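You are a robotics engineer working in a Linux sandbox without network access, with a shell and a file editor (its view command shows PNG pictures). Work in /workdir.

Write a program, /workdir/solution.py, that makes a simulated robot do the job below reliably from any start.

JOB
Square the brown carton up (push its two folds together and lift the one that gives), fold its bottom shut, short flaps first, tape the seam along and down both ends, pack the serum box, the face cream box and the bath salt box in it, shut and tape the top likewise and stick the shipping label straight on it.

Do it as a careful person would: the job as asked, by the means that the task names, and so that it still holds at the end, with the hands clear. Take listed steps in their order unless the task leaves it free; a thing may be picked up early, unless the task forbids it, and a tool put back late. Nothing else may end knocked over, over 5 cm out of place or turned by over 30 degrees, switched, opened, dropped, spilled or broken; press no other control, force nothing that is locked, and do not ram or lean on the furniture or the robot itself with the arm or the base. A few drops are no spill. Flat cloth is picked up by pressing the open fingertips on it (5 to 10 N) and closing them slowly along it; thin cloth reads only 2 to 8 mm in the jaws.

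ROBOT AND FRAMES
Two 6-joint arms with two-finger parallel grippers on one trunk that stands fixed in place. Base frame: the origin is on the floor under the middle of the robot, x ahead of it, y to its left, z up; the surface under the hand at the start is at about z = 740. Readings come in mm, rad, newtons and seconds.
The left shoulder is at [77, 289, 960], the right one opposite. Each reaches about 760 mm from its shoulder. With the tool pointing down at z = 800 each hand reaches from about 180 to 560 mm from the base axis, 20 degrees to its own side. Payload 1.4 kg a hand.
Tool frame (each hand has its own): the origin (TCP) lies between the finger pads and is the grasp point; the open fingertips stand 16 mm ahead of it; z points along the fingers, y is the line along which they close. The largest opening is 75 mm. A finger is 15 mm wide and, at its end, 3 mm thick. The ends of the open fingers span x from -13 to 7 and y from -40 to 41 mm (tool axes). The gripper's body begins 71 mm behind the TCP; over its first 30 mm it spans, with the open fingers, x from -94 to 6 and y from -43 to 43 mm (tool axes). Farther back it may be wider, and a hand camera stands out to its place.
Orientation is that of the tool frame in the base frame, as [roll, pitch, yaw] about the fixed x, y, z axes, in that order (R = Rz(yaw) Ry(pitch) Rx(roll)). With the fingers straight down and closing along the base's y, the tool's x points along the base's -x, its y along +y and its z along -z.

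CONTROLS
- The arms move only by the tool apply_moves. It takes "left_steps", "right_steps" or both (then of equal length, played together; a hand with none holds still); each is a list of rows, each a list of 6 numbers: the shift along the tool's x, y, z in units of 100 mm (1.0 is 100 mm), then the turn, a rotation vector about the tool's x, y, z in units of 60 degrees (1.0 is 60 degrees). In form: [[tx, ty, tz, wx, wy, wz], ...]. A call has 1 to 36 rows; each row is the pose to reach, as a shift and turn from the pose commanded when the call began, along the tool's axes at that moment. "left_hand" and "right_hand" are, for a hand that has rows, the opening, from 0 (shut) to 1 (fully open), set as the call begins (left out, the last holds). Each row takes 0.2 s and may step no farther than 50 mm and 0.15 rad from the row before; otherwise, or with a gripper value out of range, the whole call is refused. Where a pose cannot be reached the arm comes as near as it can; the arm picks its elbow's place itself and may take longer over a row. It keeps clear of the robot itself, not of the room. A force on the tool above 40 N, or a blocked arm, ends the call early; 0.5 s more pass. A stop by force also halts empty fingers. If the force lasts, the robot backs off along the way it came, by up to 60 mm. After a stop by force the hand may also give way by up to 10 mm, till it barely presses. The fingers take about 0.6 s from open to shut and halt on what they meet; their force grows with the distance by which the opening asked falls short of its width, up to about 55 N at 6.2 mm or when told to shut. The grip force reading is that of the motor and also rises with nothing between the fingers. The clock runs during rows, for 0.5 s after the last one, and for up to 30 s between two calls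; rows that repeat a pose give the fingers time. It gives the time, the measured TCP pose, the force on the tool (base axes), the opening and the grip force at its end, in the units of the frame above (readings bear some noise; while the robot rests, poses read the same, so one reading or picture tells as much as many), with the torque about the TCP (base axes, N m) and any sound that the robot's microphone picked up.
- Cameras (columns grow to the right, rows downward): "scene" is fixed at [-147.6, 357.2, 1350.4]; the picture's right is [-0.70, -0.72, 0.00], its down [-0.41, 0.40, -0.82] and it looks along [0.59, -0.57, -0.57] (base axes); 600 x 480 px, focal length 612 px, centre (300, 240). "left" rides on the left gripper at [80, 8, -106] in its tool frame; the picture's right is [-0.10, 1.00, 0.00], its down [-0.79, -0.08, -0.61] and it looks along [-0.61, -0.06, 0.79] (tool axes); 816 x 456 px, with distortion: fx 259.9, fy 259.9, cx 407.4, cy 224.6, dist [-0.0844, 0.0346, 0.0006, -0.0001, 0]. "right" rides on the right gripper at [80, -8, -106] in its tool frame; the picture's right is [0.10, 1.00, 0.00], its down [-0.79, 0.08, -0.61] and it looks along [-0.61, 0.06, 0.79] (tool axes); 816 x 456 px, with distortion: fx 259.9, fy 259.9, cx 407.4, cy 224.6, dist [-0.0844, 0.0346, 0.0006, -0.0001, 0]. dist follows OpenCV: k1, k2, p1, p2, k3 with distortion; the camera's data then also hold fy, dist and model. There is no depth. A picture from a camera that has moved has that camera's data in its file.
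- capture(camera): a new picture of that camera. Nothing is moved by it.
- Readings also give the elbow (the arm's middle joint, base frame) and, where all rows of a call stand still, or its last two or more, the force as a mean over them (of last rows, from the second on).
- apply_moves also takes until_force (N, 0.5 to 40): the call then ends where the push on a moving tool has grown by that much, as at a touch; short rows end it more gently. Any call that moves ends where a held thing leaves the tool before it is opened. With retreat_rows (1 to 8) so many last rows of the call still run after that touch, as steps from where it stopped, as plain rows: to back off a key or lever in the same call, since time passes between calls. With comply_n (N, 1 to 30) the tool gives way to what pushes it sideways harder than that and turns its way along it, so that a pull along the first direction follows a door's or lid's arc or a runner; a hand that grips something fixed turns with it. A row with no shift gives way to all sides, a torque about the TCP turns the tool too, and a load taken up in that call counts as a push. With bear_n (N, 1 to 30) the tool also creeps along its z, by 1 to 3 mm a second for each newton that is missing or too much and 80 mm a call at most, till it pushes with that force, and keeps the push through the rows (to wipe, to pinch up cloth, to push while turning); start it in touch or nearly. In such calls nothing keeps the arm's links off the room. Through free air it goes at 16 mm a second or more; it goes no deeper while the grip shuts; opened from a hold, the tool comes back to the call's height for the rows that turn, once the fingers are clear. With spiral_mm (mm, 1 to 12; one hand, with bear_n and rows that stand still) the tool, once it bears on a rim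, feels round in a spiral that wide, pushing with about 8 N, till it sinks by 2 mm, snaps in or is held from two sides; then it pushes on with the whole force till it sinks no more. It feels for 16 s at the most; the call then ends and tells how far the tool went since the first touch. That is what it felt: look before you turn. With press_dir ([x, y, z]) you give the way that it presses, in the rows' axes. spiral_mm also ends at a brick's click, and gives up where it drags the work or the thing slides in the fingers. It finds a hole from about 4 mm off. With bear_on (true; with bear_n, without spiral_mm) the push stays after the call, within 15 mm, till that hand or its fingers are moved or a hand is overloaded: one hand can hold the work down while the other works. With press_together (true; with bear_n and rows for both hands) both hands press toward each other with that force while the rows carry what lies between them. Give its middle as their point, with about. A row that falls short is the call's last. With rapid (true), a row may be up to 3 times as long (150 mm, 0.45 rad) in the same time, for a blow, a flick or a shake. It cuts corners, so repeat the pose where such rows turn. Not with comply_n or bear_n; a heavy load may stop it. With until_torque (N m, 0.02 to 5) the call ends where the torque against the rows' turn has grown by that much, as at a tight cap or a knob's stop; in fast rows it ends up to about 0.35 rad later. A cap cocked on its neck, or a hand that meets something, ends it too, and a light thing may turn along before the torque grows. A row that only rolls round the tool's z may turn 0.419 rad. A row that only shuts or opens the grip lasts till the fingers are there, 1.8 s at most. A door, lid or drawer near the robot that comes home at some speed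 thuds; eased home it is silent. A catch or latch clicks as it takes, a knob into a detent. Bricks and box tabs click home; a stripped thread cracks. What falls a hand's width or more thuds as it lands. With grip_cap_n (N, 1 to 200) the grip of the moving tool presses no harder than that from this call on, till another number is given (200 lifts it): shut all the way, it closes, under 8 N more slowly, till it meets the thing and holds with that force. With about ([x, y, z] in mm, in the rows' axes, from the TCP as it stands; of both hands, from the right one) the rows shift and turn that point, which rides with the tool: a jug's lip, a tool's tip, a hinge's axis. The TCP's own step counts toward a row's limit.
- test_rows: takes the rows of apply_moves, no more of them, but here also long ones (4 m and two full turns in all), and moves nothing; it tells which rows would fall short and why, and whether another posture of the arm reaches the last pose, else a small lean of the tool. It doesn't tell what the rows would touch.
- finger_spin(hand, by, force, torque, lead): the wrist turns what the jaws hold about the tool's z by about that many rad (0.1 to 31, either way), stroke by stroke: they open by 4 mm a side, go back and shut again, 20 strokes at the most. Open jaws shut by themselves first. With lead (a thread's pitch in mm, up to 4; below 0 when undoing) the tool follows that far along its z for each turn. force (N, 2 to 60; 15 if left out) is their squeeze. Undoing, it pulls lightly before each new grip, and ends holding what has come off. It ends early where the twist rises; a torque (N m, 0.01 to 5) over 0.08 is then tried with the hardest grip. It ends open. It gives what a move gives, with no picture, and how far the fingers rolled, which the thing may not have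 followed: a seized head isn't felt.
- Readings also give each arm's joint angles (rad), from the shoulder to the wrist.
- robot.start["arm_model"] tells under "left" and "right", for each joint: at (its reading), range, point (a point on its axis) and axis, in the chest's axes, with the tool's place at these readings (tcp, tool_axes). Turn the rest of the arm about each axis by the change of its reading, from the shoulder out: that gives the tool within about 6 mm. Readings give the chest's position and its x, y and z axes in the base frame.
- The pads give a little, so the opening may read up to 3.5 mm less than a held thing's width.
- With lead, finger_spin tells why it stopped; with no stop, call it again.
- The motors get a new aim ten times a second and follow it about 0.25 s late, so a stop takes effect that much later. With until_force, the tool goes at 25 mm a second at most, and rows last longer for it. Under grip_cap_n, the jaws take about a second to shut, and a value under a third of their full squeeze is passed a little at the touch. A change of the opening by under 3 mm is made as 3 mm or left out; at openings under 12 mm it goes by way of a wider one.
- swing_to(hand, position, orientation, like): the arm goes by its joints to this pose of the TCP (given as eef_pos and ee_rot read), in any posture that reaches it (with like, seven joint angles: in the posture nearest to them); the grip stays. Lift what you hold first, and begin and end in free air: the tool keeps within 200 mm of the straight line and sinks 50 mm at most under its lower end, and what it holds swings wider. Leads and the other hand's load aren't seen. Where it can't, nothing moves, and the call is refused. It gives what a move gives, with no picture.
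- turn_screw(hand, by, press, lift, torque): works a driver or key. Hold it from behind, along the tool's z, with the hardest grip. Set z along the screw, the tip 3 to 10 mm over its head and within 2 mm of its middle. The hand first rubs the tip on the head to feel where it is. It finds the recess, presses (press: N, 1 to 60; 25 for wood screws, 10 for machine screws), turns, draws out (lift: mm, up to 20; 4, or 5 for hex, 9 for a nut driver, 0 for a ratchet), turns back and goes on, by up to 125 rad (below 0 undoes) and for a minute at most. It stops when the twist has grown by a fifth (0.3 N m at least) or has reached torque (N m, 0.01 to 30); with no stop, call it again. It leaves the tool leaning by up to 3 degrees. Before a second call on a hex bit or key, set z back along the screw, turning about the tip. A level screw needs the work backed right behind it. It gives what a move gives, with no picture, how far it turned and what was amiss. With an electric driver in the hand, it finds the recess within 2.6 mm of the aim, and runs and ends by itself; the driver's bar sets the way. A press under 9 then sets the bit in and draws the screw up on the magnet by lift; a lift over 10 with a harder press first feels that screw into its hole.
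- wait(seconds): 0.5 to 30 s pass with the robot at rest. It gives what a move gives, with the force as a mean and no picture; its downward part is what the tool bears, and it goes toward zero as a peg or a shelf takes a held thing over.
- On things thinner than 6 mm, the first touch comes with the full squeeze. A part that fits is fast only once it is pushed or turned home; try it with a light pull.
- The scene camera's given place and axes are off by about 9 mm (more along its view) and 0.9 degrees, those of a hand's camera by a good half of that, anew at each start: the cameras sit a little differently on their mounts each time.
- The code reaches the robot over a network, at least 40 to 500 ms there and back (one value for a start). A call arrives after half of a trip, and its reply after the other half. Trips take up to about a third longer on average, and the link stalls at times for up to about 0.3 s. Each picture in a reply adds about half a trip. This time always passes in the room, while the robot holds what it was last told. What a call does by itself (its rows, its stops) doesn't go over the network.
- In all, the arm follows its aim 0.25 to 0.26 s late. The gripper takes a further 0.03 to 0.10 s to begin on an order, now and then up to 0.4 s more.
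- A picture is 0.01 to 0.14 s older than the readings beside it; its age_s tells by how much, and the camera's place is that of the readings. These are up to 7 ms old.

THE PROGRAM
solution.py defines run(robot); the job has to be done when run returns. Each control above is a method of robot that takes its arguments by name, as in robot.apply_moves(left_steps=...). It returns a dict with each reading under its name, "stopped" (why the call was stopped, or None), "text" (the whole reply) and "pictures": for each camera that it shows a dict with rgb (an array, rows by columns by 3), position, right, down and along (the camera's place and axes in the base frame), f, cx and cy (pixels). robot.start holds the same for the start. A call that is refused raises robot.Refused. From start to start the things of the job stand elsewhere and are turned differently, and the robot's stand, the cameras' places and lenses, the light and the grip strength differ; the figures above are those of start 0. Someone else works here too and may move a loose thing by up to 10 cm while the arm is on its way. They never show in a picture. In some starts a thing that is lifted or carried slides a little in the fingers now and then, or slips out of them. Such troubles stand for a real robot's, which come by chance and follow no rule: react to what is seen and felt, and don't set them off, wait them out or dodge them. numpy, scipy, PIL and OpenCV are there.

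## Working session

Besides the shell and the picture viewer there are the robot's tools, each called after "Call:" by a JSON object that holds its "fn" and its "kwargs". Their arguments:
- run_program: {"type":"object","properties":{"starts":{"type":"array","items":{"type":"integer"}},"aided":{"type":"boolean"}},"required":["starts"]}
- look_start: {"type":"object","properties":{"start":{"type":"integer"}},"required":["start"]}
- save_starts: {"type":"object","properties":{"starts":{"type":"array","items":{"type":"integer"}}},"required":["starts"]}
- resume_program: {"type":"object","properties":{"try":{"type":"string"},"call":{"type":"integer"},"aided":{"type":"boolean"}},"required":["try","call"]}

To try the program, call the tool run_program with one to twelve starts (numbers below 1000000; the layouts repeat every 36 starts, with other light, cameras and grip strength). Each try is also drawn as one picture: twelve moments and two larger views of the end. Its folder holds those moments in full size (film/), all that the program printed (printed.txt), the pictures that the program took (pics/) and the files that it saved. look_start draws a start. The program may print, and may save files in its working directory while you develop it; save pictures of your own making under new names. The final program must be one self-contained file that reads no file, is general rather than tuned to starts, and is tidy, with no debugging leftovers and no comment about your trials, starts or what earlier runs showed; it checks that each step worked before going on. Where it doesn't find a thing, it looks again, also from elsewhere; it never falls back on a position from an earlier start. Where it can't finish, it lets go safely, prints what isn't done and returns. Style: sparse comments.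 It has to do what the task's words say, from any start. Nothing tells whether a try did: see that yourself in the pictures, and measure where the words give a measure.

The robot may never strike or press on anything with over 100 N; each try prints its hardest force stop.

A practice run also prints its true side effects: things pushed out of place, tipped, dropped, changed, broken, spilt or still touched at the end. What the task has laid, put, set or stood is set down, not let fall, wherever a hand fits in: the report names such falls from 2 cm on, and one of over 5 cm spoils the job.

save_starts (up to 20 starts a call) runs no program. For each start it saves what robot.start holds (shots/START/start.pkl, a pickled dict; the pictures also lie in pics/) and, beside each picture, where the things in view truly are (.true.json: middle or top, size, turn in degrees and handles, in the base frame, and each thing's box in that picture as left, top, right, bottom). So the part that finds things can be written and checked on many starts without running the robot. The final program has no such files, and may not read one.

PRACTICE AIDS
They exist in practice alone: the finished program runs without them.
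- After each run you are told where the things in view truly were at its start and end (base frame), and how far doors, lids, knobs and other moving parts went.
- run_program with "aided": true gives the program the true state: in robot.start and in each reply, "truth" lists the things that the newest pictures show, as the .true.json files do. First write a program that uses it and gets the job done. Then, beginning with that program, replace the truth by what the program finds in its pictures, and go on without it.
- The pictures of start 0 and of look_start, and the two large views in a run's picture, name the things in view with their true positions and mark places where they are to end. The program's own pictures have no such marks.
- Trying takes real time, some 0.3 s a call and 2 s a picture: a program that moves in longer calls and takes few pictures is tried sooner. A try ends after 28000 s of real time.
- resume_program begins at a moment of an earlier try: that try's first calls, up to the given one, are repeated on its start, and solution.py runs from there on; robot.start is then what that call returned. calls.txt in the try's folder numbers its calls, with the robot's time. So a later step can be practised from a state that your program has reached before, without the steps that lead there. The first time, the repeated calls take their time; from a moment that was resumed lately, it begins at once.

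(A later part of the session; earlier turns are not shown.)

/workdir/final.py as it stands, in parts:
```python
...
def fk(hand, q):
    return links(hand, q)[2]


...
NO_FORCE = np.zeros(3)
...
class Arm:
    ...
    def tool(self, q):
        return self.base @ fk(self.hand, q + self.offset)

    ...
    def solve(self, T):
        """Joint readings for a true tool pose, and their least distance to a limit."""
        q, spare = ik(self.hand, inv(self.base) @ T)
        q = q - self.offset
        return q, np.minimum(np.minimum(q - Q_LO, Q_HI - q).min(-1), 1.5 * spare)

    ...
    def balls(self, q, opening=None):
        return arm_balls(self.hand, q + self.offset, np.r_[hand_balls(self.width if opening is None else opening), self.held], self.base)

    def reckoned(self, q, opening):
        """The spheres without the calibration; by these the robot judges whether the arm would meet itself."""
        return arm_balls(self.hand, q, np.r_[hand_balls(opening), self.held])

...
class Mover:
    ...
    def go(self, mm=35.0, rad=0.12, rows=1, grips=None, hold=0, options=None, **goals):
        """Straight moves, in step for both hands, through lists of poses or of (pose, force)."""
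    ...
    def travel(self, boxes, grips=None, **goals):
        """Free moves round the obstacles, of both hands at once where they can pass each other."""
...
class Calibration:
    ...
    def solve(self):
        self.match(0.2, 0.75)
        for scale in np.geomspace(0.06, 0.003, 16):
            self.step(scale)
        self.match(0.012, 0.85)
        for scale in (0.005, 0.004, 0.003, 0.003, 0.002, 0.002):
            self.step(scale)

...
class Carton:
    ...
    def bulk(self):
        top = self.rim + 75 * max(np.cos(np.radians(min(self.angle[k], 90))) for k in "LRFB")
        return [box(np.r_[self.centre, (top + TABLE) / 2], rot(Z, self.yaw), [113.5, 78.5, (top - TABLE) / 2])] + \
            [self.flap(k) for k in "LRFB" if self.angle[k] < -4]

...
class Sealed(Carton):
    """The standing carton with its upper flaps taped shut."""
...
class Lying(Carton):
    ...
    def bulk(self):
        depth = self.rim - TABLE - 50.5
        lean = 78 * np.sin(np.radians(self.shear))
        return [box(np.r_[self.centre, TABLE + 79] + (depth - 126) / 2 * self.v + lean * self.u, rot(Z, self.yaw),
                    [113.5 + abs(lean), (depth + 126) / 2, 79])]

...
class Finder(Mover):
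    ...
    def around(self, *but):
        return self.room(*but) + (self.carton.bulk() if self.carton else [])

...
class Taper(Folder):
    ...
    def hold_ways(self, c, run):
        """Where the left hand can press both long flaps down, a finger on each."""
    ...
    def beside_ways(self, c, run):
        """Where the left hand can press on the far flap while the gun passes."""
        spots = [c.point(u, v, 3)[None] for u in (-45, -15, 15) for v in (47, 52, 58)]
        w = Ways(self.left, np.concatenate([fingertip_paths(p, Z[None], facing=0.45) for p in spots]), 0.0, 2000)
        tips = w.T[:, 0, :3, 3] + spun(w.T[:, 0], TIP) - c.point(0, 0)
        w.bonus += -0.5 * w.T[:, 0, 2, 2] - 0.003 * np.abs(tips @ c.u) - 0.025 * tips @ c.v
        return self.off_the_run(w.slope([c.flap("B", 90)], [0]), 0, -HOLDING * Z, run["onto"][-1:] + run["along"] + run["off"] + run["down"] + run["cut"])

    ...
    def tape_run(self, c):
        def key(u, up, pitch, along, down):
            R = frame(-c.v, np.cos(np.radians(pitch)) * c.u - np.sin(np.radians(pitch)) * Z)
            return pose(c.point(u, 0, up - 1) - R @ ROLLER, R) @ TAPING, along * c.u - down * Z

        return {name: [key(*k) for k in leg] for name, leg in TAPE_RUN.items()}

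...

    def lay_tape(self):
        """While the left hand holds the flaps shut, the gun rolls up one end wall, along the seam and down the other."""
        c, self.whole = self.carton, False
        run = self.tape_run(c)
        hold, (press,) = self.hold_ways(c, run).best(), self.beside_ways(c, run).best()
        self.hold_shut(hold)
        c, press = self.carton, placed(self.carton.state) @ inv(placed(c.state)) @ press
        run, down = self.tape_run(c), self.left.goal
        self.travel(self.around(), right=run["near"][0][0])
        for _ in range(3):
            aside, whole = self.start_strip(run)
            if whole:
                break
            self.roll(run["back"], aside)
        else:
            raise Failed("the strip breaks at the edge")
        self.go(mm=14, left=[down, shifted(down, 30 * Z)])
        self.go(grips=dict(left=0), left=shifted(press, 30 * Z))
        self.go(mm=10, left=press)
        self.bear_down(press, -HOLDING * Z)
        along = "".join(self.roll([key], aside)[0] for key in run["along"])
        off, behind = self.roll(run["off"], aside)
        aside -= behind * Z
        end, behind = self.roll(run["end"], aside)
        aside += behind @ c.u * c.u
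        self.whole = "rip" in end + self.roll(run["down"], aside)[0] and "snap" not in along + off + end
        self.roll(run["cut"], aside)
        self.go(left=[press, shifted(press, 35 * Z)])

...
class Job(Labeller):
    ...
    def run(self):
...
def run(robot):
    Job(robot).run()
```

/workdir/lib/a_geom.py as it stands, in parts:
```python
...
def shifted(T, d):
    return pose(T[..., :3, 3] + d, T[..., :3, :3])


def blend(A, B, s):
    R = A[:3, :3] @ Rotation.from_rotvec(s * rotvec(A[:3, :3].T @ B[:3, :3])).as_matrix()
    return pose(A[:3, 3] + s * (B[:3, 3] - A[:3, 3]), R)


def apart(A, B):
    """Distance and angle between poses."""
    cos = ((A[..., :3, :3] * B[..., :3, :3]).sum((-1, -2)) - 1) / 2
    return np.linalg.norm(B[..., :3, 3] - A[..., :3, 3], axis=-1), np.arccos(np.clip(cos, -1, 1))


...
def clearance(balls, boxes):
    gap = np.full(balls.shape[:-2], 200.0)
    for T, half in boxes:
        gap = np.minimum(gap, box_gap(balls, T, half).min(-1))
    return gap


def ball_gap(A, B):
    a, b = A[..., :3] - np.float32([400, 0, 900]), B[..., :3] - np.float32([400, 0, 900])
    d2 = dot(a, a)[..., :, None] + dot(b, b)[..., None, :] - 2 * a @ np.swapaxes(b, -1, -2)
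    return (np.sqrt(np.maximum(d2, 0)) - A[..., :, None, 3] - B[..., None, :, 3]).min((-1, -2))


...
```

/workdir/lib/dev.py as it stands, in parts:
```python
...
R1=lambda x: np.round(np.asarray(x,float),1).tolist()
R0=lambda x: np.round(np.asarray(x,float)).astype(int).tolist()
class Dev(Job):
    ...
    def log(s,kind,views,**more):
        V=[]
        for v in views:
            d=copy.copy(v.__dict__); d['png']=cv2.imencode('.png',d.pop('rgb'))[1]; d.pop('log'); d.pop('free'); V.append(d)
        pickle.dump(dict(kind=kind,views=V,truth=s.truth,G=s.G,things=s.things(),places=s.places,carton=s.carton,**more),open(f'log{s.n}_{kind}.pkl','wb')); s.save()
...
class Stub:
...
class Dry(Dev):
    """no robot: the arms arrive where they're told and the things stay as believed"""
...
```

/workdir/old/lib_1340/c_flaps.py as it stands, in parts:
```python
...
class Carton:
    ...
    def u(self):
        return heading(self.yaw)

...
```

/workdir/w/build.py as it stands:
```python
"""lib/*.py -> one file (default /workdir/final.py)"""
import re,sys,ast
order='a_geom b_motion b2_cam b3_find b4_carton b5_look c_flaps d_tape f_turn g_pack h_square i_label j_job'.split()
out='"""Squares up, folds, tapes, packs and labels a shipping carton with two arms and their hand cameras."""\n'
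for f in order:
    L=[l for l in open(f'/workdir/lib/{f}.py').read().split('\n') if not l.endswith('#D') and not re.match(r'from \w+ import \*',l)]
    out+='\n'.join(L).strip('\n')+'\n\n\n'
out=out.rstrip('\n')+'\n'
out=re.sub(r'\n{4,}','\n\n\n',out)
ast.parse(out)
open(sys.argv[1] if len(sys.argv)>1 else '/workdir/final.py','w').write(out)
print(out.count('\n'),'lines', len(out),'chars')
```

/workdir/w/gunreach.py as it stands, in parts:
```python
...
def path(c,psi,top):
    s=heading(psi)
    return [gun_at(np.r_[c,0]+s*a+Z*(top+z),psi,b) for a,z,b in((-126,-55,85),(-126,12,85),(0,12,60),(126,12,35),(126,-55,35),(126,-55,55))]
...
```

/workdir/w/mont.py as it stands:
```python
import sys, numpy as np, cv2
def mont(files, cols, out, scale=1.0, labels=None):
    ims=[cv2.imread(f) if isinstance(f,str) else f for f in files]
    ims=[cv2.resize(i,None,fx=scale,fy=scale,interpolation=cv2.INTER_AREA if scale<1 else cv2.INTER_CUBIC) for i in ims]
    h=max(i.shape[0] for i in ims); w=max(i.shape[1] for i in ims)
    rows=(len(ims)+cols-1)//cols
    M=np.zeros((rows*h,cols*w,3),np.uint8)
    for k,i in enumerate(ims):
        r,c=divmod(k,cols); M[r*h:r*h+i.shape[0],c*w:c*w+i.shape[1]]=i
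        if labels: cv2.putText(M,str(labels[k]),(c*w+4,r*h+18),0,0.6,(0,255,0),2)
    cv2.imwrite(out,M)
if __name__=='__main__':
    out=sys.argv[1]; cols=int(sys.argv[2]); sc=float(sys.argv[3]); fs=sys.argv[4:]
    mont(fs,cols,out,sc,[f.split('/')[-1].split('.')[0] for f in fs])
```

```bash
cd /workdir; for d in runs/113_start*; do grep "clearing the hands" $d/log.txt | cut -c1-40 | tr '\n' ' '; grep -c "LIMIT.*lay_tape" $d/log.txt; done; grep -l "LIMIT.*lay_tape" runs/1*/log.txt; for d in runs/115_start*; do stat -c '%y' $d/pics/000_left.png $d/film.png | cut -c12-19 | tr '\n' ' '; echo; done; nproc; uptime
cat > w/t_cross.py <<'E'
import sys,pickle; sys.path.insert(0,'/workdir/lib')
from dev import *
import glob
def load(f):
    s=Dry(Stub()); s.__dict__.update(pickle.load(open(f,'rb'))); return s
for f in sys.argv[1:]:
    s=load(f); c=s.carton; run=s.tape_run(c)
    hold=s.hold_ways(c,run).T[0]; w=s.beside_ways(c,run); press=w.T[0,0]
    A,B=shifted(hold[2],30*Z),shifted(press,30*Z)
    T=np.array([blend(A,B,k) for k in np.linspace(0,1,13)])
    q,room=s.left.solve(T)
    print(f,'apart',R1(apart(A,B)),'room',np.round(room,2).tolist())
    print(np.round(q,2).tolist())
    G,F=run['onto'][-1]; qr=s.right.solve(G)[0]
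    print('gap to right+gun',R0(ball_gap(s.left.reckoned(q,20.),s.right.reckoned(qr,24.))),'carton',R0(clearance(s.left.balls(q,20.),Sealed(c.state,c.rim).bulk())),'room',R0(clearance(s.left.balls(q,20.),s.room())))
E
timeout 100 python w/t_cross.py runs/116_start185/state404.pkl runs/116_start185/state440.pkl; grep -n "Q_LO\b.*=\|Q_HI\b.*=" lib/a_geom.py; sed -n '/^def ik/,/^def [a-z_]*(/p' lib/a_geom.py; sed -n '/^def ball_gap/,/^def /p' lib/a_geom.py
```

```text
[422] t=896.3 real=2208 cpu=118    ===== 0
[413] t=820.5 real=2070 cpu=92    =====  0
[419] t=932.5 real=2333 cpu=106    ===== 0
[428] t=956.7 real=2314 cpu=121    ===== 1
[444] t=960.0 real=2424 cpu=127    ===== 0
[432] t=890.6 real=2158 cpu=118    ===== 0
[439] t=895.6 real=2177 cpu=126    ===== 0
[441] t=963.7 real=2414 cpu=102    ===== 0
[409] t=949.3 real=2288 cpu=118    ===== 0
[429] t=961.7 real=2332 cpu=113    ===== 1
[428] t=910.6 real=2241 cpu=119    ===== 0
[444] t=1004.0 real=2499 cpu=121    ==== 0
runs/113_start1019/log.txt
runs/113_start168/log.txt
runs/116_start185/log.txt
00:00:00 00:00:00 
00:00:00 00:00:00 
00:00:00 00:00:00 
00:00:00 00:00:00 
00:00:00 00:00:00 
00:00:00 00:00:00 
00:00:00 00:00:00 
00:00:00 00:00:00 
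00:00:00 00:00:00 
00:00:00 00:00:00 
00:00:00 00:00:00 
00:00:00 00:00:00 
2
 17:43:20 up  9:55,  0 users,  load average: 0.08, 0.02, 0.00
runs/116_start185/state404.pkl apart [72.9, 2.2] room [0.48, 0.31, 0.16, 0.03, -0.06, -0.13, -0.16, -0.17, -0.13, -0.07, 0.04, 0.18, 0.18]
[[0.95, 0.91, 0.97, 0.41, 1.64, 0.08], [0.91, 0.97, 0.84, 0.53, 1.56, 0.22], [0.87, 1.05, 0.69, 0.64, 1.47, 0.35], [0.83, 1.13, 0.53, 0.76, 1.39, 0.48], [0.79, 1.3, 0.22, 0.94, 1.3, 0.61], [0.75, 1.31, 0.22, 0.95, 1.21, 0.74], [0.71, 1.33, 0.22, 0.95, 1.12, 0.87], [0.68, 1.35, 0.22, 0.94, 1.03, 1.0], [0.65, 1.38, 0.22, 0.92, 0.95, 1.15], [0.63, 1.4, 0.22, 0.88, 0.87, 1.3], [0.6, 1.28, 0.54, 0.66, 0.79, 1.47], [0.59, 1.22, 0.72, 0.48, 0.73, 1.66], [0.57, 1.18, 0.88, 0.3, 0.67, 1.88]]
gap to right+gun [100, 93, 86, 81, 83, 91, 94, 94, 92, 90, 91, 93, 95] carton [30, 28, 27, 26, 25, 24, 24, 24, 24, 26, 26, 27, 28] room [133, 131, 130, 129, 128, 127, 127, 127, 126, 117, 104, 96, 87]
runs/116_start185/state440.pkl apart [77.5, 1.5] room [0.41, 0.31, 0.22, 0.15, 0.08, 0.02, -0.02, -0.05, -0.06, -0.06, -0.04, -0.0, 0.06]
[[0.96, 0.91, 0.92, 0.56, 1.63, 0.1], [0.92, 0.95, 0.84, 0.62, 1.55, 0.18], [0.88, 1.0, 0.76, 0.67, 1.46, 0.25], [0.84, 1.05, 0.68, 0.72, 1.37, 0.33], [0.8, 1.1, 0.6, 0.76, 1.29, 0.4], [0.77, 1.15, 0.51, 0.79, 1.2, 0.48], [0.74, 1.21, 0.42, 0.83, 1.12, 0.56], [0.71, 1.28, 0.33, 0.86, 1.04, 0.65], [0.68, 1.36, 0.22, 0.88, 0.96, 0.74], [0.65, 1.38, 0.22, 0.84, 0.88, 0.83], [0.63, 1.34, 0.36, 0.72, 0.81, 0.94], [0.61, 1.32, 0.46, 0.61, 0.75, 1.06], [0.59, 1.3, 0.57, 0.47, 0.68, 1.2]]
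gap to right+gun [104, 101, 100, 93, 89, 88, 90, 95, 95, 93, 92, 92, 92] carton [30, 29, 28, 26, 26, 25, 25, 25, 25, 25, 25, 25, 25] room [133, 132, 131, 129, 129, 128, 128, 128, 128, 121, 111, 104, 97]
109:Q_LO = np.array([-2.583, -1.536, 0.035, -1.536, 0.035, -2.059])
110:Q_HI = np.array([3.019, 2.059, 3.054, 1.536, 3.107, 2.059])
def ik(hand, T):
    """Joint angles for a tool pose, and the reach to spare in units of 100 mm."""
    s = SIDE[hand]
    x, z = T[..., :3, 0], T[..., :3, 2]
    v = T[..., :3, 3] - HAND_LEN * z - HAND_OFF * x - root(hand)
    yaw = np.arctan2(v[..., 1], v[..., 0])
    e, n = heading(np.degrees(yaw)), heading(np.degrees(yaw) + 90)
    b = np.arcsin(np.clip(dot(z, n), -1, 1))
    a4 = np.arctan2(dot(z, e), z[..., 2]) % (2 * np.pi)
    d = np.sin(a4)[..., None] * e + np.cos(a4)[..., None] * Z
    r, h = dot(v, e) - 20.0 - WRIST * np.sin(a4), v[..., 2] - WRIST * np.cos(a4)
    reach = np.hypot(r, h)
    bend = np.arccos(np.clip((reach ** 2 - UPPER ** 2 - FORE ** 2) / (2 * UPPER * FORE), -1, 1))
    q2 = np.arctan2(r, h) - np.arctan2(FORE * np.sin(bend), UPPER + FORE * np.cos(bend))
    q3 = bend + FORE_BEND
    y0 = np.cos(b)[..., None] * n - np.sin(b)[..., None] * d
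    roll = np.arctan2(dot(x, y0), dot(x, np.cross(y0, z)))
    return np.stack([-s * yaw, q2, q3, a4 - q2 - q3, np.pi / 2 + s * b, -s * roll], -1), (UPPER + FORE - 4.0 - reach) / 100.0


def hand_balls(opening):
def ball_gap(A, B):
    a, b = A[..., :3] - np.float32([400, 0, 900]), B[..., :3] - np.float32([400, 0, 900])
    d2 = dot(a, a)[..., :, None] + dot(b, b)[..., None, :] - 2 * a @ np.swapaxes(b, -1, -2)
    return (np.sqrt(np.maximum(d2, 0)) - A[..., :, None, 3] - B[..., None, :, 3]).min((-1, -2))


TRUNK = [box([0, 0, z - 200], np.eye(3), [x, 360, 200]) for x, z in ((160, 870), (140, 910))]
TRUNK += [box([60, y, 950], np.eye(3), [75, 60, 60]) for y in (-300, 300)] + [box([-100, 0, 1100], np.eye(3), [110, 190, 400])]
TOP = [box([600, 0, TABLE - 50], np.eye(3), [450, 1200, 50])]


def trunk_gap(balls):
```

```bash
cd /workdir; python - <<'E'
p='lib/d_tape.py'; s=open(p).read()
s=s.replace('''        self.go(grips=dict(left=0), left=shifted(press, 30 * Z))
''','''        self.step_aside(shifted(press, 30 * Z))
''')
s=s.replace('''    def lay_tape(self):
''','''    def step_aside(self, T):
        """The left hand shuts and goes to T: straight, or on a curve if the straight way would stretch the arm."""
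        room = self.left.solve(np.array([blend(self.left.goal, T, s) for s in np.linspace(0, 1, 9)]))[1]
        if room.min() < min(room[0], room[-1], 0.1):
            return self.travel(self.around(), dict(left=0), left=T)
        self.go(grips=dict(left=0), left=T)

    def lay_tape(self):
''')
open(p,'w').write(s)
E
cat > w/t_cross.py <<'E'
import sys,pickle,glob,re,io,contextlib; sys.path.insert(0,'/workdir/lib')
from dev import *
class Rec(Dry):
    def play(s,paths,*a,**k):
        s.rec+= [q for q,_ in paths.get('left',[])]; s.calls.append((len(paths.get('left',[])),a[:1],'right' in paths)); return super().play(paths,*a,**k)
for d in sys.argv[1:]:
  for n in re.findall(r'\[(\d+)\] HELD',open(d+'/log.txt').read()):
    s=Rec(Stub()); s.__dict__.update(pickle.load(open(f'{d}/state{n}.pkl','rb'))); s.rec=[]; s.calls=[]
    c=s.carton; run=s.tape_run(c); w=s.beside_ways(c,run); press=w.T[0,0]
    A,B=shifted(s.left.goal,30*Z),shifted(press,30*Z)
    s.left.aim=s.left.q=s.left.solve(A)[0]; s.left.push=NO_FORCE; s.left.command=fk('left',s.left.aim)
    s.right.aim=s.right.q=s.right.solve(run['onto'][-1][0])[0]
    room=s.left.solve(np.array([blend(A,B,k) for k in np.linspace(0,1,9)]))[1]
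    if not room.min()<min(room[0],room[-1],0.1): print(d[-8:],n,'straight',round(room.min(),2)); continue
    try:
        with contextlib.redirect_stdout(io.StringIO()): s.step_aside(B)
    except Failed as e: print(d,n,'FAILED',e); continue
    q=np.array(s.rec); T=s.left.tool(q)
    print(d[-8:],n,'CURVE',round(room.min(),2),'->',round(s.left.solve(T)[1].min(),2),s.calls,'other',R0(ball_gap(s.left.reckoned(q,42.),s.right.reckoned(s.right.aim,24.)).min()),'carton',R0(clearance(s.left.balls(q,42.),c.bulk())),'room',R0(clearance(s.left.balls(q,42.),s.room()).min()))
E
timeout 200 python w/t_cross.py runs/116_start185 runs/113_start*; python w/build.py; diff final.py old/final_v3.py
```

```text
start185 160 straight 0.17
start185 408 CURVE -0.17 -> 0.18 [(8, ({},), False), (8, ({'left': 0},), False)] other 93 carton [29, 28, 27, 28, 30, 33, 37, 41, 45, 48, 50, 51, 49, 46, 38, 23] room 82
start185 444 CURVE -0.06 -> 0.06 [(1, ({},), False), (10, ({'left': 0},), False)] other 91 carton [52, 65, 72, 77, 79, 79, 76, 71, 61, 45, 16] room 97
tart1010 166 CURVE 0.06 -> 0.08 [(1, ({},), False), (9, ({'left': 0},), False)] other 66 carton [53, 68, 76, 80, 79, 74, 66, 55, 38, 15] room 125
tart1010 356 straight 0.47
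tart1012 155 CURVE -0.01 -> 0.13 [(5, ({},), False), (7, ({'left': 0},), False)] other 81 carton [29, 31, 34, 38, 44, 49, 54, 58, 58, 52, 38, 16] room 102
tart1012 346 straight 0.56
tart1014 154 straight 0.11
tart1014 353 straight 0.41
tart1019 172 straight 0.25
tart1019 362 CURVE -0.12 -> 0.18 [(5, ({},), False), (9, ({'left': 0},), False)] other 76 carton [30, 31, 35, 41, 47, 55, 62, 69, 73, 72, 67, 55, 35, 19] room 18
tart1023 181 CURVE 0.04 -> 0.4 [(4, ({},), False), (10, ({'left': 0},), False)] other 79 carton [29, 31, 36, 43, 51, 60, 69, 75, 77, 74, 67, 53, 37, 19] room 123
tart1023 378 CURVE -0.02 -> 0.24 [(5, ({},), False), (9, ({'left': 0},), False)] other 82 carton [31, 32, 34, 37, 40, 44, 48, 51, 53, 53, 50, 44, 34, 19] room 67
tart1031 175 CURVE 0.07 -> 0.09 [(2, ({},), False), (8, ({'left': 0},), False)] other 74 carton [38, 45, 51, 54, 53, 48, 40, 32, 23, 15] room 128
tart1031 366 straight 0.0
tart1034 187 straight 0.2
tart1034 373 straight 0.11
tart1037 152 CURVE 0.05 -> 0.19 [(3, ({},), False), (9, ({'left': 0},), False)] other 78 carton [35, 41, 47, 52, 58, 62, 65, 64, 60, 49, 33, 16] room 105
tart1037 184 CURVE 0.08 -> 0.22 [(3, ({},), False), (9, ({'left': 0},), False)] other 75 carton [36, 43, 48, 52, 53, 53, 51, 47, 42, 34, 25, 16] room 106
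tart1037 375 straight 0.04
tart1041 150 straight 0.13
tart1041 343 straight 0.16
start168 161 straight 0.11
start168 367 CURVE -0.23 -> 0.15 [(3, ({},), False), (14, ({'left': 0},), False)] other 79 carton [36, 40, 45, 49, 55, 60, 64, 66, 67, 68, 67, 66, 63, 58, 47, 35, 22] room 63
start170 169 straight 0.2
start170 357 straight 0.18
start174 163 CURVE 0.09 -> 0.45 [(3, ({},), False), (12, ({'left': 0},), False)] other 82 carton [38, 42, 45, 47, 47, 46, 44, 42, 40, 37, 34, 30, 26, 23, 19] room 162
start174 378 CURVE -0.03 -> 0.21 [(8, ({},), False), (6, ({'left': 0},), False)] other 78 carton [29, 29, 29, 30, 31, 33, 34, 36, 37, 36, 35, 32, 27, 19] room 88
2573 lines 134864 chars
1783,1789d1782
<     def step_aside(self, T):
<         """The left hand shuts and goes to T: straight, or on a curve if the straight way would stretch the arm."""
<         room = self.left.solve(np.array([blend(self.left.goal, T, s) for s in np.linspace(0, 1, 9)]))[1]
<         if room.min() < min(room[0], room[-1], 0.1):
<             return self.travel(self.around(), dict(left=0), left=T)
<         self.go(grips=dict(left=0), left=T)
< 
1807c1800
<         self.step_aside(shifted(press, 30 * Z))
---
>         self.go(grips=dict(left=0), left=shifted(press, 30 * Z))
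```

```bash
cd /workdir; python w/t_verify.py 115 w/v1.png 180 181 182 183 184 186; python w/t_verify.py 115 w/v2.png 187 188 189 190 191
```

```text
180 [227, 421]
181 [234, 436]
182 [212, 406]
183 [209, 415]
184 [230, 422]
186 [206, 247, 440]
187 [212, 253, 381, 504]
Traceback (most recent call last):
  File "/workdir/w/t_verify.py", line 20, in <module>
    conf=[i for i,p in enumerate(P) if bottom[0]+60<p[0]<last[0] and p[3]['position'][2]<1010 and p[3]['position'][0]<290 and p[4]['position'][1]<-360 and p[4]['position'][2]>975][0]
         ~~~~~~~~~~~~~~~~~~~~~~~~~~~~~~~~~~~~~~~~~~~~~~~~~~~~~~~~~~~~~~~~~~~~~~~~~~~~~~~~~~~~~~~~~~~~~~~~~~~~~~~~~~~~~~~~~~~~~~~~~~~~~~~~~~~~~~~~~~~~~~~~~~~~~~~~~~~~~~~~~~~~~~~~~~^^^
IndexError: list index out of range
```

```bash
cd /workdir; sed -i 's/if room.min() < min(room\[0\], room\[-1\], 0.1):/if room.min() < min(room[0], room[-1], 0.03):/' lib/d_tape.py; python w/build.py; cp final.py solution.py; cp final.py old/final_v4.py; cp -r lib old/lib_117; diff solution.py old/final_v3.py; python -c "
import importlib.util as u; s=u.spec_from_file_location('s','solution.py'); m=u.module_from_spec(s); s.loader.exec_module(m); print(m.run, m.Job.step_aside)"; ls runs | grep -c "start2[0-9][0-9]$"
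```

```text
2573 lines 134865 chars
1783,1789d1782
<     def step_aside(self, T):
<         """The left hand shuts and goes to T: straight, or on a curve if the straight way would stretch the arm."""
<         room = self.left.solve(np.array([blend(self.left.goal, T, s) for s in np.linspace(0, 1, 9)]))[1]
<         if room.min() < min(room[0], room[-1], 0.03):
<             return self.travel(self.around(), dict(left=0), left=T)
<         self.go(grips=dict(left=0), left=T)
< 
1807c1800
<         self.step_aside(shifted(press, 30 * Z))
---
>         self.go(grips=dict(left=0), left=shifted(press, 30 * Z))
<function run at 0x7f91f9f671a0> <function Taper.step_aside at 0x7f91f9f653a0>
0
```

Call:
{"fn": "run_program", "kwargs": {"starts": [204,205,206,207,208,209,210,211,212,213,221,227], "aided": false}}

```text
start 204: the program ran to its end; ended at 876 s after 399 calls; force stops 0; side effects: none; picture: runs/117_start204/film.png
truly, at the start (base frame, mm): brown carton middle [385.0, -160.0, 742.0], turned -90.0 degrees; serum box middle [263.0, 178.0, 759.0], turned -81.0 degrees; brown carton inside top [340.0, -160.0, 818.0], turned -90.0 degrees; face cream box middle [370.0, 185.0, 760.0], turned -90.0 degrees; bath salt box middle [361.0, 86.0, 756.0], turned -147.0 degrees; shipping label middle [499.0, 110.0, 815.0], turned -90.0 degrees; brown carton left bottom flap middle [300.0, -125.0, 748.0], turned to 0.0 degrees (shut 90.0, open 0.0); brown carton front bottom flap middle [296.0, -160.0, 742.0], turned to 0.0 degrees (shut 90.0, open 0.0); brown carton left wall middle [385.0, -125.0, 748.0], turned to 2.0 degrees (shut 90.0, open 0.0); brown carton back bottom flap middle [296.0, -310.0, 751.0], turned to 0.0 degrees (shut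 90.0, open 0.0); brown carton back wall middle [385.0, -310.0, 751.0], turned to 178.0 degrees (shut 90.0, open 0.0); label feeder middle [525.0, 110.0, 777.0], turned -90.0 degrees; brown carton right bottom flap middle [300.0, -345.0, 744.0], turned to -0.0 degrees (shut 90.0, open 0.0); brown carton left top flap middle [470.0, -125.0, 748.0], turned to 0.0 degrees (shut 90.0, open 0.0); brown carton front top flap middle [474.0, -160.0, 742.0], turned to 0.0 degrees (shut 90.0, open 0.0); brown carton right wall middle [385.0, -345.0, 744.0], turned to 2.0 degrees (shut 90.0, open 0.0)
truly, at the end (base frame, mm): brown carton middle [530.0, -213.0, 792.0], turned -50.0 degrees; shipping label middle [503.0, -245.0, 845.0], turned -141.0 degrees; brown carton back top flap middle [446.0, -293.0, 843.0], turned to 90.2 degrees (shut 90.0, open 0.0); brown carton back wall middle [417.0, -317.0, 792.0], turned to 92.6 degrees (shut 90.0, open 0.0); brown carton left top flap middle [427.0, -208.0, 839.0], turned to 90.0 degrees (shut 90.0, open 0.0); brown carton right top flap middle [520.0, -323.0, 839.0], turned to 90.0 degrees (shut 90.0, open 0.0); brown carton front top flap middle [501.0, -238.0, 843.0], turned to 90.3 degrees (shut 90.0, open 0.0); brown carton left wall middle [401.0, -180.0, 792.0], turned to 87.4 degrees (shut 90.0, open 0.0); red tape gun middle [387.0, -574.0, 769.0], turned 2.0 degrees; brown carton right wall middle [545.0, -351.0, 792.0], turned to 87.4 degrees (shut 90.0, open 0.0); pink pyjama shorts middle [621.0, 334.0, 781.0], its own corners (two of the hem, then the upper outer ends) [[577.0, 349.0, 745.0], [585.0, 238.0, 746.0], [698.0, 234.0, 745.0], [720.0, 363.0, 747.0]], the middle of its top edge [649.0, 268.0, 745.0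], 17% lying open; washing basket middle [625.0, 314.0, 780.0], turned -90.0 degrees; label feeder middle [525.0, 110.0, 777.0], turned -90.0 degrees; face oil bottle middle [600.0, 555.0, 777.0], turned -90.0 degrees
truly, parts that move: brown carton left bottom flap turns from 90 (shut) to 0 (open) degrees: 0 at the start, 0 to 158.7 on the way, 89.7 at the end; brown carton front bottom flap turns from 90 (shut) to 0 (open) degrees: 0 at the start, -12.2 to 90.3 on the way, 90 at the end; brown carton left wall turns from 90 (shut) to 0 (open) degrees: 2 at the start, 2 to 135 on the way, 87.4 at the end; brown carton back bottom flap turns from 90 (shut) to 0 (open) degrees: 0 at the start, -22.5 to 90.1 on the way, 90 at the end; brown carton back wall turns from 90 (shut) to 0 (open) degrees: 178 at the start, 45 to 178 on the way, 92.6 at the end; brown carton right bottom flap turns from 90 (shut) to 0 (open) degrees: -0 at the start, -0 to 160.6 on the way, 89.7 at the end; brown carton left top flap turns from 90 (shut) to 0 (open) degrees: 0 at the start, -15.2 to 160.5 on the way, 90 at the end; brown carton front top flap turns from 90 (shut) to 0 (open) degrees: 0 at the start, -21.5 to 90.3 on the way, 90.3 at the end
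breaking off: a pose is out of reach
done

start 205: the program ran to its end; ended at 1034 s after 427 calls; force stops 0; side effects: none; picture: runs/117_start205/film.png
truly, at the start (base frame, mm): brown carton middle [414.0, -263.0, 742.0], turned -73.0 degrees; serum box middle [268.0, 76.0, 759.0], turned -173.0 degrees; brown carton inside top [371.0, -276.0, 818.0], turned -73.0 degrees; face cream box middle [393.0, 80.0, 760.0], turned -90.0 degrees; bath salt box middle [369.0, -71.0, 756.0], turned -120.0 degrees; shipping label middle [535.0, -25.0, 815.0], turned -77.0 degrees; brown carton left bottom flap middle [322.0, -254.0, 748.0], turned to 0.0 degrees (shut 90.0, open 0.0); brown carton front bottom flap middle [329.0, -289.0, 742.0], turned to 0.0 degrees (shut 90.0, open 0.0); brown carton left wall middle [404.0, -230.0, 748.0], turned to 2.0 degrees (shut 90.0, open 0.0); brown carton back bottom flap middle [373.0, -432.0, 751.0], turned to 0.0 degrees (shut 90.0, open 0.0); brown carton left top flap middle [485.0, -205.0, 748.0], turned to 0.0 degrees (shut 90.0, open 0.0); brown carton back wall middle [458.0, -407.0, 751.0], turned to 178.0 degrees (shut 90.0, open 0.0); brown carton right bottom flap middle [387.0, -465.0, 744.0], turned to -0.0 degrees (shut 90.0, open 0.0); brown carton front top flap middle [499.0, -237.0, 742.0], turned to 0.0 degrees (shut 90.0, open 0.0); brown carton back top flap middle [542.0, -381.0, 751.0], turned to 0.0 degrees (shut 90.0, open 0.0); face oil bottle middle [600.0, 455.0, 777.0], turned -90.0 degrees
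truly, at the end (base frame, mm): brown carton middle [535.0, -212.0, 792.0], turned -49.0 degrees; shipping label middle [510.0, -240.0, 845.0], turned -139.0 degrees; brown carton back top flap middle [452.0, -293.0, 843.0], turned to 90.3 degrees (shut 90.0, open 0.0); brown carton back wall middle [423.0, -318.0, 792.0], turned to 92.5 degrees (shut 90.0, open 0.0); brown carton left top flap middle [432.0, -208.0, 837.0], turned to 92.6 degrees (shut 90.0, open 0.0); brown carton right top flap middle [526.0, -322.0, 839.0], turned to 90.5 degrees (shut 90.0, open 0.0); brown carton front top flap middle [506.0, -237.0, 843.0], turned to 90.4 degrees (shut 90.0, open 0.0); brown carton left wall middle [406.0, -181.0, 792.0], turned to 87.5 degrees (shut 90.0, open 0.0); brown carton right wall middle [553.0, -350.0, 792.0], turned to 87.5 degrees (shut 90.0, open 0.0); red tape gun middle [420.0, -631.0, 769.0], turned 16.0 degrees; face oil bottle middle [600.0, 455.0, 777.0], turned -90.0 degrees; pink pyjama shorts middle [621.0, 234.0, 781.0], its own corners (two of the hem, then the upper outer ends) [[577.0, 249.0, 745.0], [585.0, 138.0, 746.0], [698.0, 134.0, 745.0], [720.0, 263.0, 747.0]], the middle of its top edge [649.0, 168.0, 745.0], 17% lying open; wrapped face soap middle [595.0, 540.0, 759.0], turned -90.0 degrees; washing basket middle [625.0, 214.0, 780.0], turned -90.0 degrees; balm stick middle [600.0, 620.0, 767.0], turned -90.0 degrees
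truly, parts that move: brown carton left bottom flap turns from 90 (shut) to 0 (open) degrees: 0 at the start, 0 to 160.3 on the way, 89.7 at the end; brown carton front bottom flap turns from 90 (shut) to 0 (open) degrees: 0 at the start, -15.6 to 90.4 on the way, 90 at the end; brown carton left wall turns from 90 (shut) to 0 (open) degrees: 2 at the start, 2 to 135 on the way, 87.5 at the end; brown carton back bottom flap turns from 90 (shut) to 0 (open) degrees: 0 at the start, -31.7 to 90.3 on the way, 90 at the end; brown carton left top flap turns from 90 (shut) to 0 (open) degrees: 0 at the start, -14 to 163.3 on the way, 92.6 at the end; brown carton back wall turns from 90 (shut) to 0 (open) degrees: 178 at the start, 45 to 178 on the way, 92.5 at the end; brown carton right bottom flap turns from 90 (shut) to 0 (open) degrees: -0 at the start, -0 to 162.3 on the way, 89.7 at the end; brown carton front top flap turns from 90 (shut) to 0 (open) degrees: 0 at the start, -21.6 to 90.4 on the way, 90.4 at the end
breaking off: stopped in row 5 (right hand): the held thing left the tool; the commanded pose is now the measured one
done

start 206: the program ran to its end; ended at 871 s after 406 calls; force stops 0; side effects: none; picture: runs/117_start206/film.png
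truly, at the start (base frame, mm): brown carton middle [494.0, -244.0, 742.0], turned -115.0 degrees; serum box middle [356.0, 18.0, 759.0], turned -82.0 degrees; brown carton inside top [454.0, -225.0, 818.0], turned -115.0 degrees; face cream box middle [460.0, 133.0, 760.0], turned -89.0 degrees; bath salt box middle [448.0, -8.0, 756.0], turned -114.0 degrees; shipping label middle [639.0, -12.0, 815.0], turned -82.0 degrees; brown carton front bottom flap middle [414.0, -207.0, 742.0], turned to 0.0 degrees (shut 90.0, open 0.0); brown carton left bottom flap middle [432.0, -176.0, 748.0], turned to 0.0 degrees (shut 90.0, open 0.0); brown carton back bottom flap middle [350.0, -342.0, 751.0], turned to 0.0 degrees (shut 90.0, open 0.0); brown carton right bottom flap middle [339.0, -376.0, 744.0], turned to -0.0 degrees (shut 90.0, open 0.0); brown carton left wall middle [509.0, -213.0, 748.0], turned to 2.0 degrees (shut 90.0, open 0.0); brown carton back wall middle [431.0, -380.0, 751.0], turned to 178.0 degrees (shut 90.0, open 0.0); brown carton left top flap middle [586.0, -249.0, 748.0], turned to 0.0 degrees (shut 90.0, open 0.0); brown carton front top flap middle [575.0, -282.0, 742.0], turned to 0.0 degrees (shut 90.0, open 0.0); brown carton back top flap middle [511.0, -418.0, 751.0], turned to 0.0 degrees (shut 90.0, open 0.0); label feeder middle [665.0, -8.0, 777.0], turned -82.0 degrees
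truly, at the end (base frame, mm): brown carton middle [532.0, -157.0, 792.0], turned -45.0 degrees; shipping label middle [506.0, -188.0, 845.0], turned -134.0 degrees; brown carton back top flap middle [455.0, -243.0, 843.0], turned to 90.3 degrees (shut 90.0, open 0.0); brown carton back wall middle [427.0, -270.0, 792.0], turned to 92.6 degrees (shut 90.0, open 0.0); brown carton left top flap middle [429.0, -160.0, 839.0], turned to 90.5 degrees (shut 90.0, open 0.0); brown carton right top flap middle [530.0, -267.0, 838.0], turned to 92.5 degrees (shut 90.0, open 0.0); brown carton front top flap middle [505.0, -184.0, 843.0], turned to 90.3 degrees (shut 90.0, open 0.0); brown carton left wall middle [401.0, -134.0, 792.0], turned to 87.4 degrees (shut 90.0, open 0.0); brown carton right wall middle [558.0, -293.0, 792.0], turned to 87.4 degrees (shut 90.0, open 0.0); red tape gun middle [537.0, -557.0, 769.0], turned 15.0 degrees
truly, parts that move: brown carton front bottom flap turns from 90 (shut) to 0 (open) degrees: 0 at the start, -12 to 90.3 on the way, 90 at the end; brown carton left bottom flap turns from 90 (shut) to 0 (open) degrees: 0 at the start, 0 to 160.4 on the way, 89.7 at the end; brown carton back bottom flap turns from 90 (shut) to 0 (open) degrees: 0 at the start, -27.1 to 90.3 on the way, 90 at the end; brown carton right bottom flap turns from 90 (shut) to 0 (open) degrees: -0 at the start, -0 to 160.3 on the way, 89.7 at the end; brown carton left wall turns from 90 (shut) to 0 (open) degrees: 2 at the start, 2 to 135 on the way, 87.4 at the end; brown carton back wall turns from 90 (shut) to 0 (open) degrees: 178 at the start, 45 to 178 on the way, 92.6 at the end; brown carton left top flap turns from 90 (shut) to 0 (open) degrees: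 0 at the start, -13.8 to 161 on the way, 90.5 at the end; brown carton front top flap turns from 90 (shut) to 0 (open) degrees: 0 at the start, -16.3 to 90.3 on the way, 90.3 at the end
done

start 207: the program ran to its end; ended at 1023 s after 446 calls; force stops 0; side effects: none; picture: runs/117_start207/film.png
truly, at the start (base frame, mm): brown carton middle [469.0, -106.0, 742.0], turned -90.0 degrees; serum box middle [328.0, 179.0, 759.0], turned -54.0 degrees; brown carton inside top [424.0, -106.0, 818.0], turned -90.0 degrees; face cream box middle [437.0, 242.0, 760.0], turned -108.0 degrees; bath salt box middle [455.0, 95.0, 756.0], turned 104.0 degrees; shipping label middle [554.0, 171.0, 815.0], turned -85.0 degrees; brown carton left bottom flap middle [384.0, -71.0, 748.0], turned to 0.0 degrees (shut 90.0, open 0.0); brown carton front bottom flap middle [380.0, -106.0, 742.0], turned to 0.0 degrees (shut 90.0, open 0.0); brown carton back bottom flap middle [380.0, -256.0, 751.0], turned to 0.0 degrees (shut 90.0, open 0.0); brown carton left wall middle [469.0, -71.0, 748.0], turned to 2.0 degrees (shut 90.0, open 0.0); brown carton right bottom flap middle [384.0, -291.0, 744.0], turned to -0.0 degrees (shut 90.0, open 0.0); brown carton back wall middle [469.0, -256.0, 751.0], turned to 178.0 degrees (shut 90.0, open 0.0); brown carton right wall middle [469.0, -291.0, 744.0], turned to 2.0 degrees (shut 90.0, open 0.0); brown carton left top flap middle [554.0, -71.0, 748.0], turned to 0.0 degrees (shut 90.0, open 0.0); brown carton front top flap middle [558.0, -106.0, 742.0], turned to 0.0 degrees (shut 90.0, open 0.0); brown carton back top flap middle [558.0, -256.0, 751.0], turned to 0.0 degrees (shut 90.0, open 0.0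)
truly, at the end (base frame, mm): brown carton middle [548.0, -189.0, 792.0], turned -46.0 degrees; shipping label middle [519.0, -213.0, 845.0], turned -136.0 degrees; brown carton back top flap middle [467.0, -271.0, 843.0], turned to 90.5 degrees (shut 90.0, open 0.0); brown carton back wall middle [439.0, -298.0, 792.0], turned to 91.2 degrees (shut 90.0, open 0.0); brown carton left top flap middle [443.0, -190.0, 837.0], turned to 92.6 degrees (shut 90.0, open 0.0); brown carton right top flap middle [544.0, -297.0, 836.0], turned to 95.4 degrees (shut 90.0, open 0.0); brown carton front top flap middle [520.0, -216.0, 843.0], turned to 90.4 degrees (shut 90.0, open 0.0); brown carton left wall middle [416.0, -163.0, 792.0], turned to 88.8 degrees (shut 90.0, open 0.0); red tape gun middle [498.0, -447.0, 769.0], turned -12.0 degrees; brown carton right wall middle [571.0, -324.0, 792.0], turned to 88.8 degrees (shut 90.0, open 0.0); label feeder middle [579.0, 173.0, 777.0], turned -85.0 degrees; pink pyjama shorts middle [671.0, 384.0, 781.0], its own corners (two of the hem, then the upper outer ends) [[627.0, 399.0, 745.0], [635.0, 288.0, 746.0], [748.0, 284.0, 745.0], [770.0, 413.0, 747.0]], the middle of its top edge [699.0, 318.0, 745.0], 17% lying open; washing basket middle [675.0, 364.0, 780.0], turned -90.0 degrees
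truly, parts that move: brown carton left bottom flap turns from 90 (shut) to 0 (open) degrees: 0 at the start, 0 to 157.3 on the way, 89.7 at the end; brown carton front bottom flap turns from 90 (shut) to 0 (open) degrees: 0 at the start, -12 to 90.3 on the way, 90 at the end; brown carton back bottom flap turns from 90 (shut) to 0 (open) degrees: 0 at the start, -24.8 to 90.3 on the way, 90 at the end; brown carton left wall turns from 90 (shut) to 0 (open) degrees: 2 at the start, 2 to 135 on the way, 88.8 at the end; brown carton right bottom flap turns from 90 (shut) to 0 (open) degrees: -0 at the start, -0 to 160.9 on the way, 89.7 at the end; brown carton back wall turns from 90 (shut) to 0 (open) degrees: 178 at the start, 45 to 178 on the way, 91.2 at the end; brown carton right wall turns from 90 (shut) to 0 (open) degrees: 2 at the start, 2 to 135 on the way, 88.8 at the end; brown carton left top flap turns from 90 (shut) to 0 (open) degrees: 0 at the start, -13.7 to 155.7 on the way, 92.6 at the end
breaking off: stopped in row 4 (right hand): the held thing left the tool; the commanded pose is now the measured one
starting over: the face cream box has moved
done

start 208: the program ran to its end; ended at 878 s after 400 calls; force stops 0; side effects: none; picture: runs/117_start208/film.png
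truly, at the start (base frame, mm): brown carton middle [388.0, -72.0, 742.0], turned -105.0 degrees; serum box middle [269.0, 183.0, 759.0], turned 70.0 degrees; brown carton inside top [345.0, -60.0, 818.0], turned -105.0 degrees; face cream box middle [407.0, 244.0, 760.0], turned -90.0 degrees; bath salt box middle [397.0, 119.0, 756.0], turned -161.0 degrees; shipping label middle [523.0, 165.0, 815.0], turned -94.0 degrees; brown carton front bottom flap middle [302.0, -49.0, 742.0], turned to 0.0 degrees (shut 90.0, open 0.0); brown carton left bottom flap middle [315.0, -16.0, 748.0], turned to 0.0 degrees (shut 90.0, open 0.0); brown carton back bottom flap middle [264.0, -194.0, 751.0], turned to 0.0 degrees (shut 90.0, open 0.0); brown carton left wall middle [397.0, -38.0, 748.0], turned to 2.0 degrees (shut 90.0, open 0.0); brown carton back wall middle [350.0, -217.0, 751.0], turned to 178.0 degrees (shut 90.0, open 0.0); brown carton right bottom flap middle [259.0, -229.0, 744.0], turned to -0.0 degrees (shut 90.0, open 0.0); brown carton right wall middle [341.0, -251.0, 744.0], turned to 2.0 degrees (shut 90.0, open 0.0); brown carton front top flap middle [474.0, -95.0, 742.0], turned to 0.0 degrees (shut 90.0, open 0.0); brown carton left top flap middle [479.0, -60.0, 748.0], turned to 0.0 degrees (shut 90.0, open 0.0); brown carton back top flap middle [435.0, -240.0, 751.0], turned to 0.0 degrees (shut 90.0, open 0.0)
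truly, at the end (base frame, mm): brown carton middle [529.0, -203.0, 792.0], turned -49.0 degrees; shipping label middle [503.0, -231.0, 845.0], turned -139.0 degrees; brown carton back top flap middle [445.0, -283.0, 843.0], turned to 90.2 degrees (shut 90.0, open 0.0); brown carton back wall middle [416.0, -308.0, 792.0], turned to 91.7 degrees (shut 90.0, open 0.0); brown carton left top flap middle [425.0, -200.0, 839.0], turned to 90.0 degrees (shut 90.0, open 0.0); brown carton right top flap middle [520.0, -312.0, 839.0], turned to 90.0 degrees (shut 90.0, open 0.0); brown carton front top flap middle [500.0, -229.0, 843.0], turned to 90.3 degrees (shut 90.0, open 0.0); red tape gun middle [417.0, -507.0, 769.0], turned -26.0 degrees; brown carton left wall middle [399.0, -172.0, 792.0], turned to 88.3 degrees (shut 90.0, open 0.0); brown carton right wall middle [546.0, -340.0, 792.0], turned to 88.3 degrees (shut 90.0, open 0.0); pink pyjama shorts middle [621.0, 384.0, 781.0], its own corners (two of the hem, then the upper outer ends) [[577.0, 399.0, 745.0], [585.0, 288.0, 746.0], [698.0, 284.0, 745.0], [720.0, 413.0, 747.0]], the middle of its top edge [649.0, 318.0, 745.0], 17% lying open; label feeder middle [549.0, 163.0, 777.0], turned -94.0 degrees; washing basket middle [625.0, 364.0, 780.0], turned -90.0 degrees; face oil bottle middle [600.0, 605.0, 777.0], turned -90.0 degrees
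truly, parts that move: brown carton front bottom flap turns from 90 (shut) to 0 (open) degrees: 0 at the start, -11.5 to 90.3 on the way, 90 at the end; brown carton left bottom flap turns from 90 (shut) to 0 (open) degrees: 0 at the start, 0 to 162.4 on the way, 89.7 at the end; brown carton back bottom flap turns from 90 (shut) to 0 (open) degrees: 0 at the start, -32.4 to 90.3 on the way, 90 at the end; brown carton left wall turns from 90 (shut) to 0 (open) degrees: 2 at the start, 2 to 135 on the way, 88.3 at the end; brown carton back wall turns from 90 (shut) to 0 (open) degrees: 178 at the start, 45 to 178 on the way, 91.7 at the end; brown carton right bottom flap turns from 90 (shut) to 0 (open) degrees: -0 at the start, -0 to 161 on the way, 89.7 at the end; brown carton right wall turns from 90 (shut) to 0 (open) degrees: 2 at the start, 2 to 135 on the way, 88.3 at the end; brown carton front top flap turns from 90 (shut) to 0 (open) degrees: 0 at the start, -22.5 to 90.3 on the way, 90.3 at the end
done

start 209: the program ran to its end; ended at 934 s after 406 calls; force stops 0; side effects: none; picture: runs/117_start209/film.png
truly, at the start (base frame, mm): brown carton middle [424.0, -235.0, 742.0], turned -103.0 degrees; serum box middle [252.0, 80.0, 759.0], turned -102.0 degrees; brown carton inside top [381.0, -225.0, 818.0], turned -103.0 degrees; face cream box middle [345.0, 141.0, 760.0], turned -85.0 degrees; bath salt box middle [397.0, 18.0, 756.0], turned -70.0 degrees; shipping label middle [500.0, 3.0, 815.0], turned -75.0 degrees; brown carton front bottom flap middle [338.0, -215.0, 742.0], turned to 0.0 degrees (shut 90.0, open 0.0); brown carton left bottom flap middle [350.0, -181.0, 748.0], turned to 0.0 degrees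 (shut 90.0, open 0.0); brown carton left wall middle [432.0, -200.0, 748.0], turned to 2.0 degrees (shut 90.0, open 0.0); brown carton back bottom flap middle [304.0, -361.0, 751.0], turned to 0.0 degrees (shut 90.0, open 0.0); brown carton back wall middle [390.0, -381.0, 751.0], turned to 178.0 degrees (shut 90.0, open 0.0); brown carton front top flap middle [511.0, -255.0, 742.0], turned to 0.0 degrees (shut 90.0, open 0.0); brown carton left top flap middle [515.0, -220.0, 748.0], turned to 0.0 degrees (shut 90.0, open 0.0); brown carton back top flap middle [477.0, -401.0, 751.0], turned to 0.0 degrees (shut 90.0, open 0.0); label feeder middle [526.0, 10.0, 777.0], turned -75.0 degrees; red tape gun middle [375.0, -595.0, 769.0], turned 2.0 degrees
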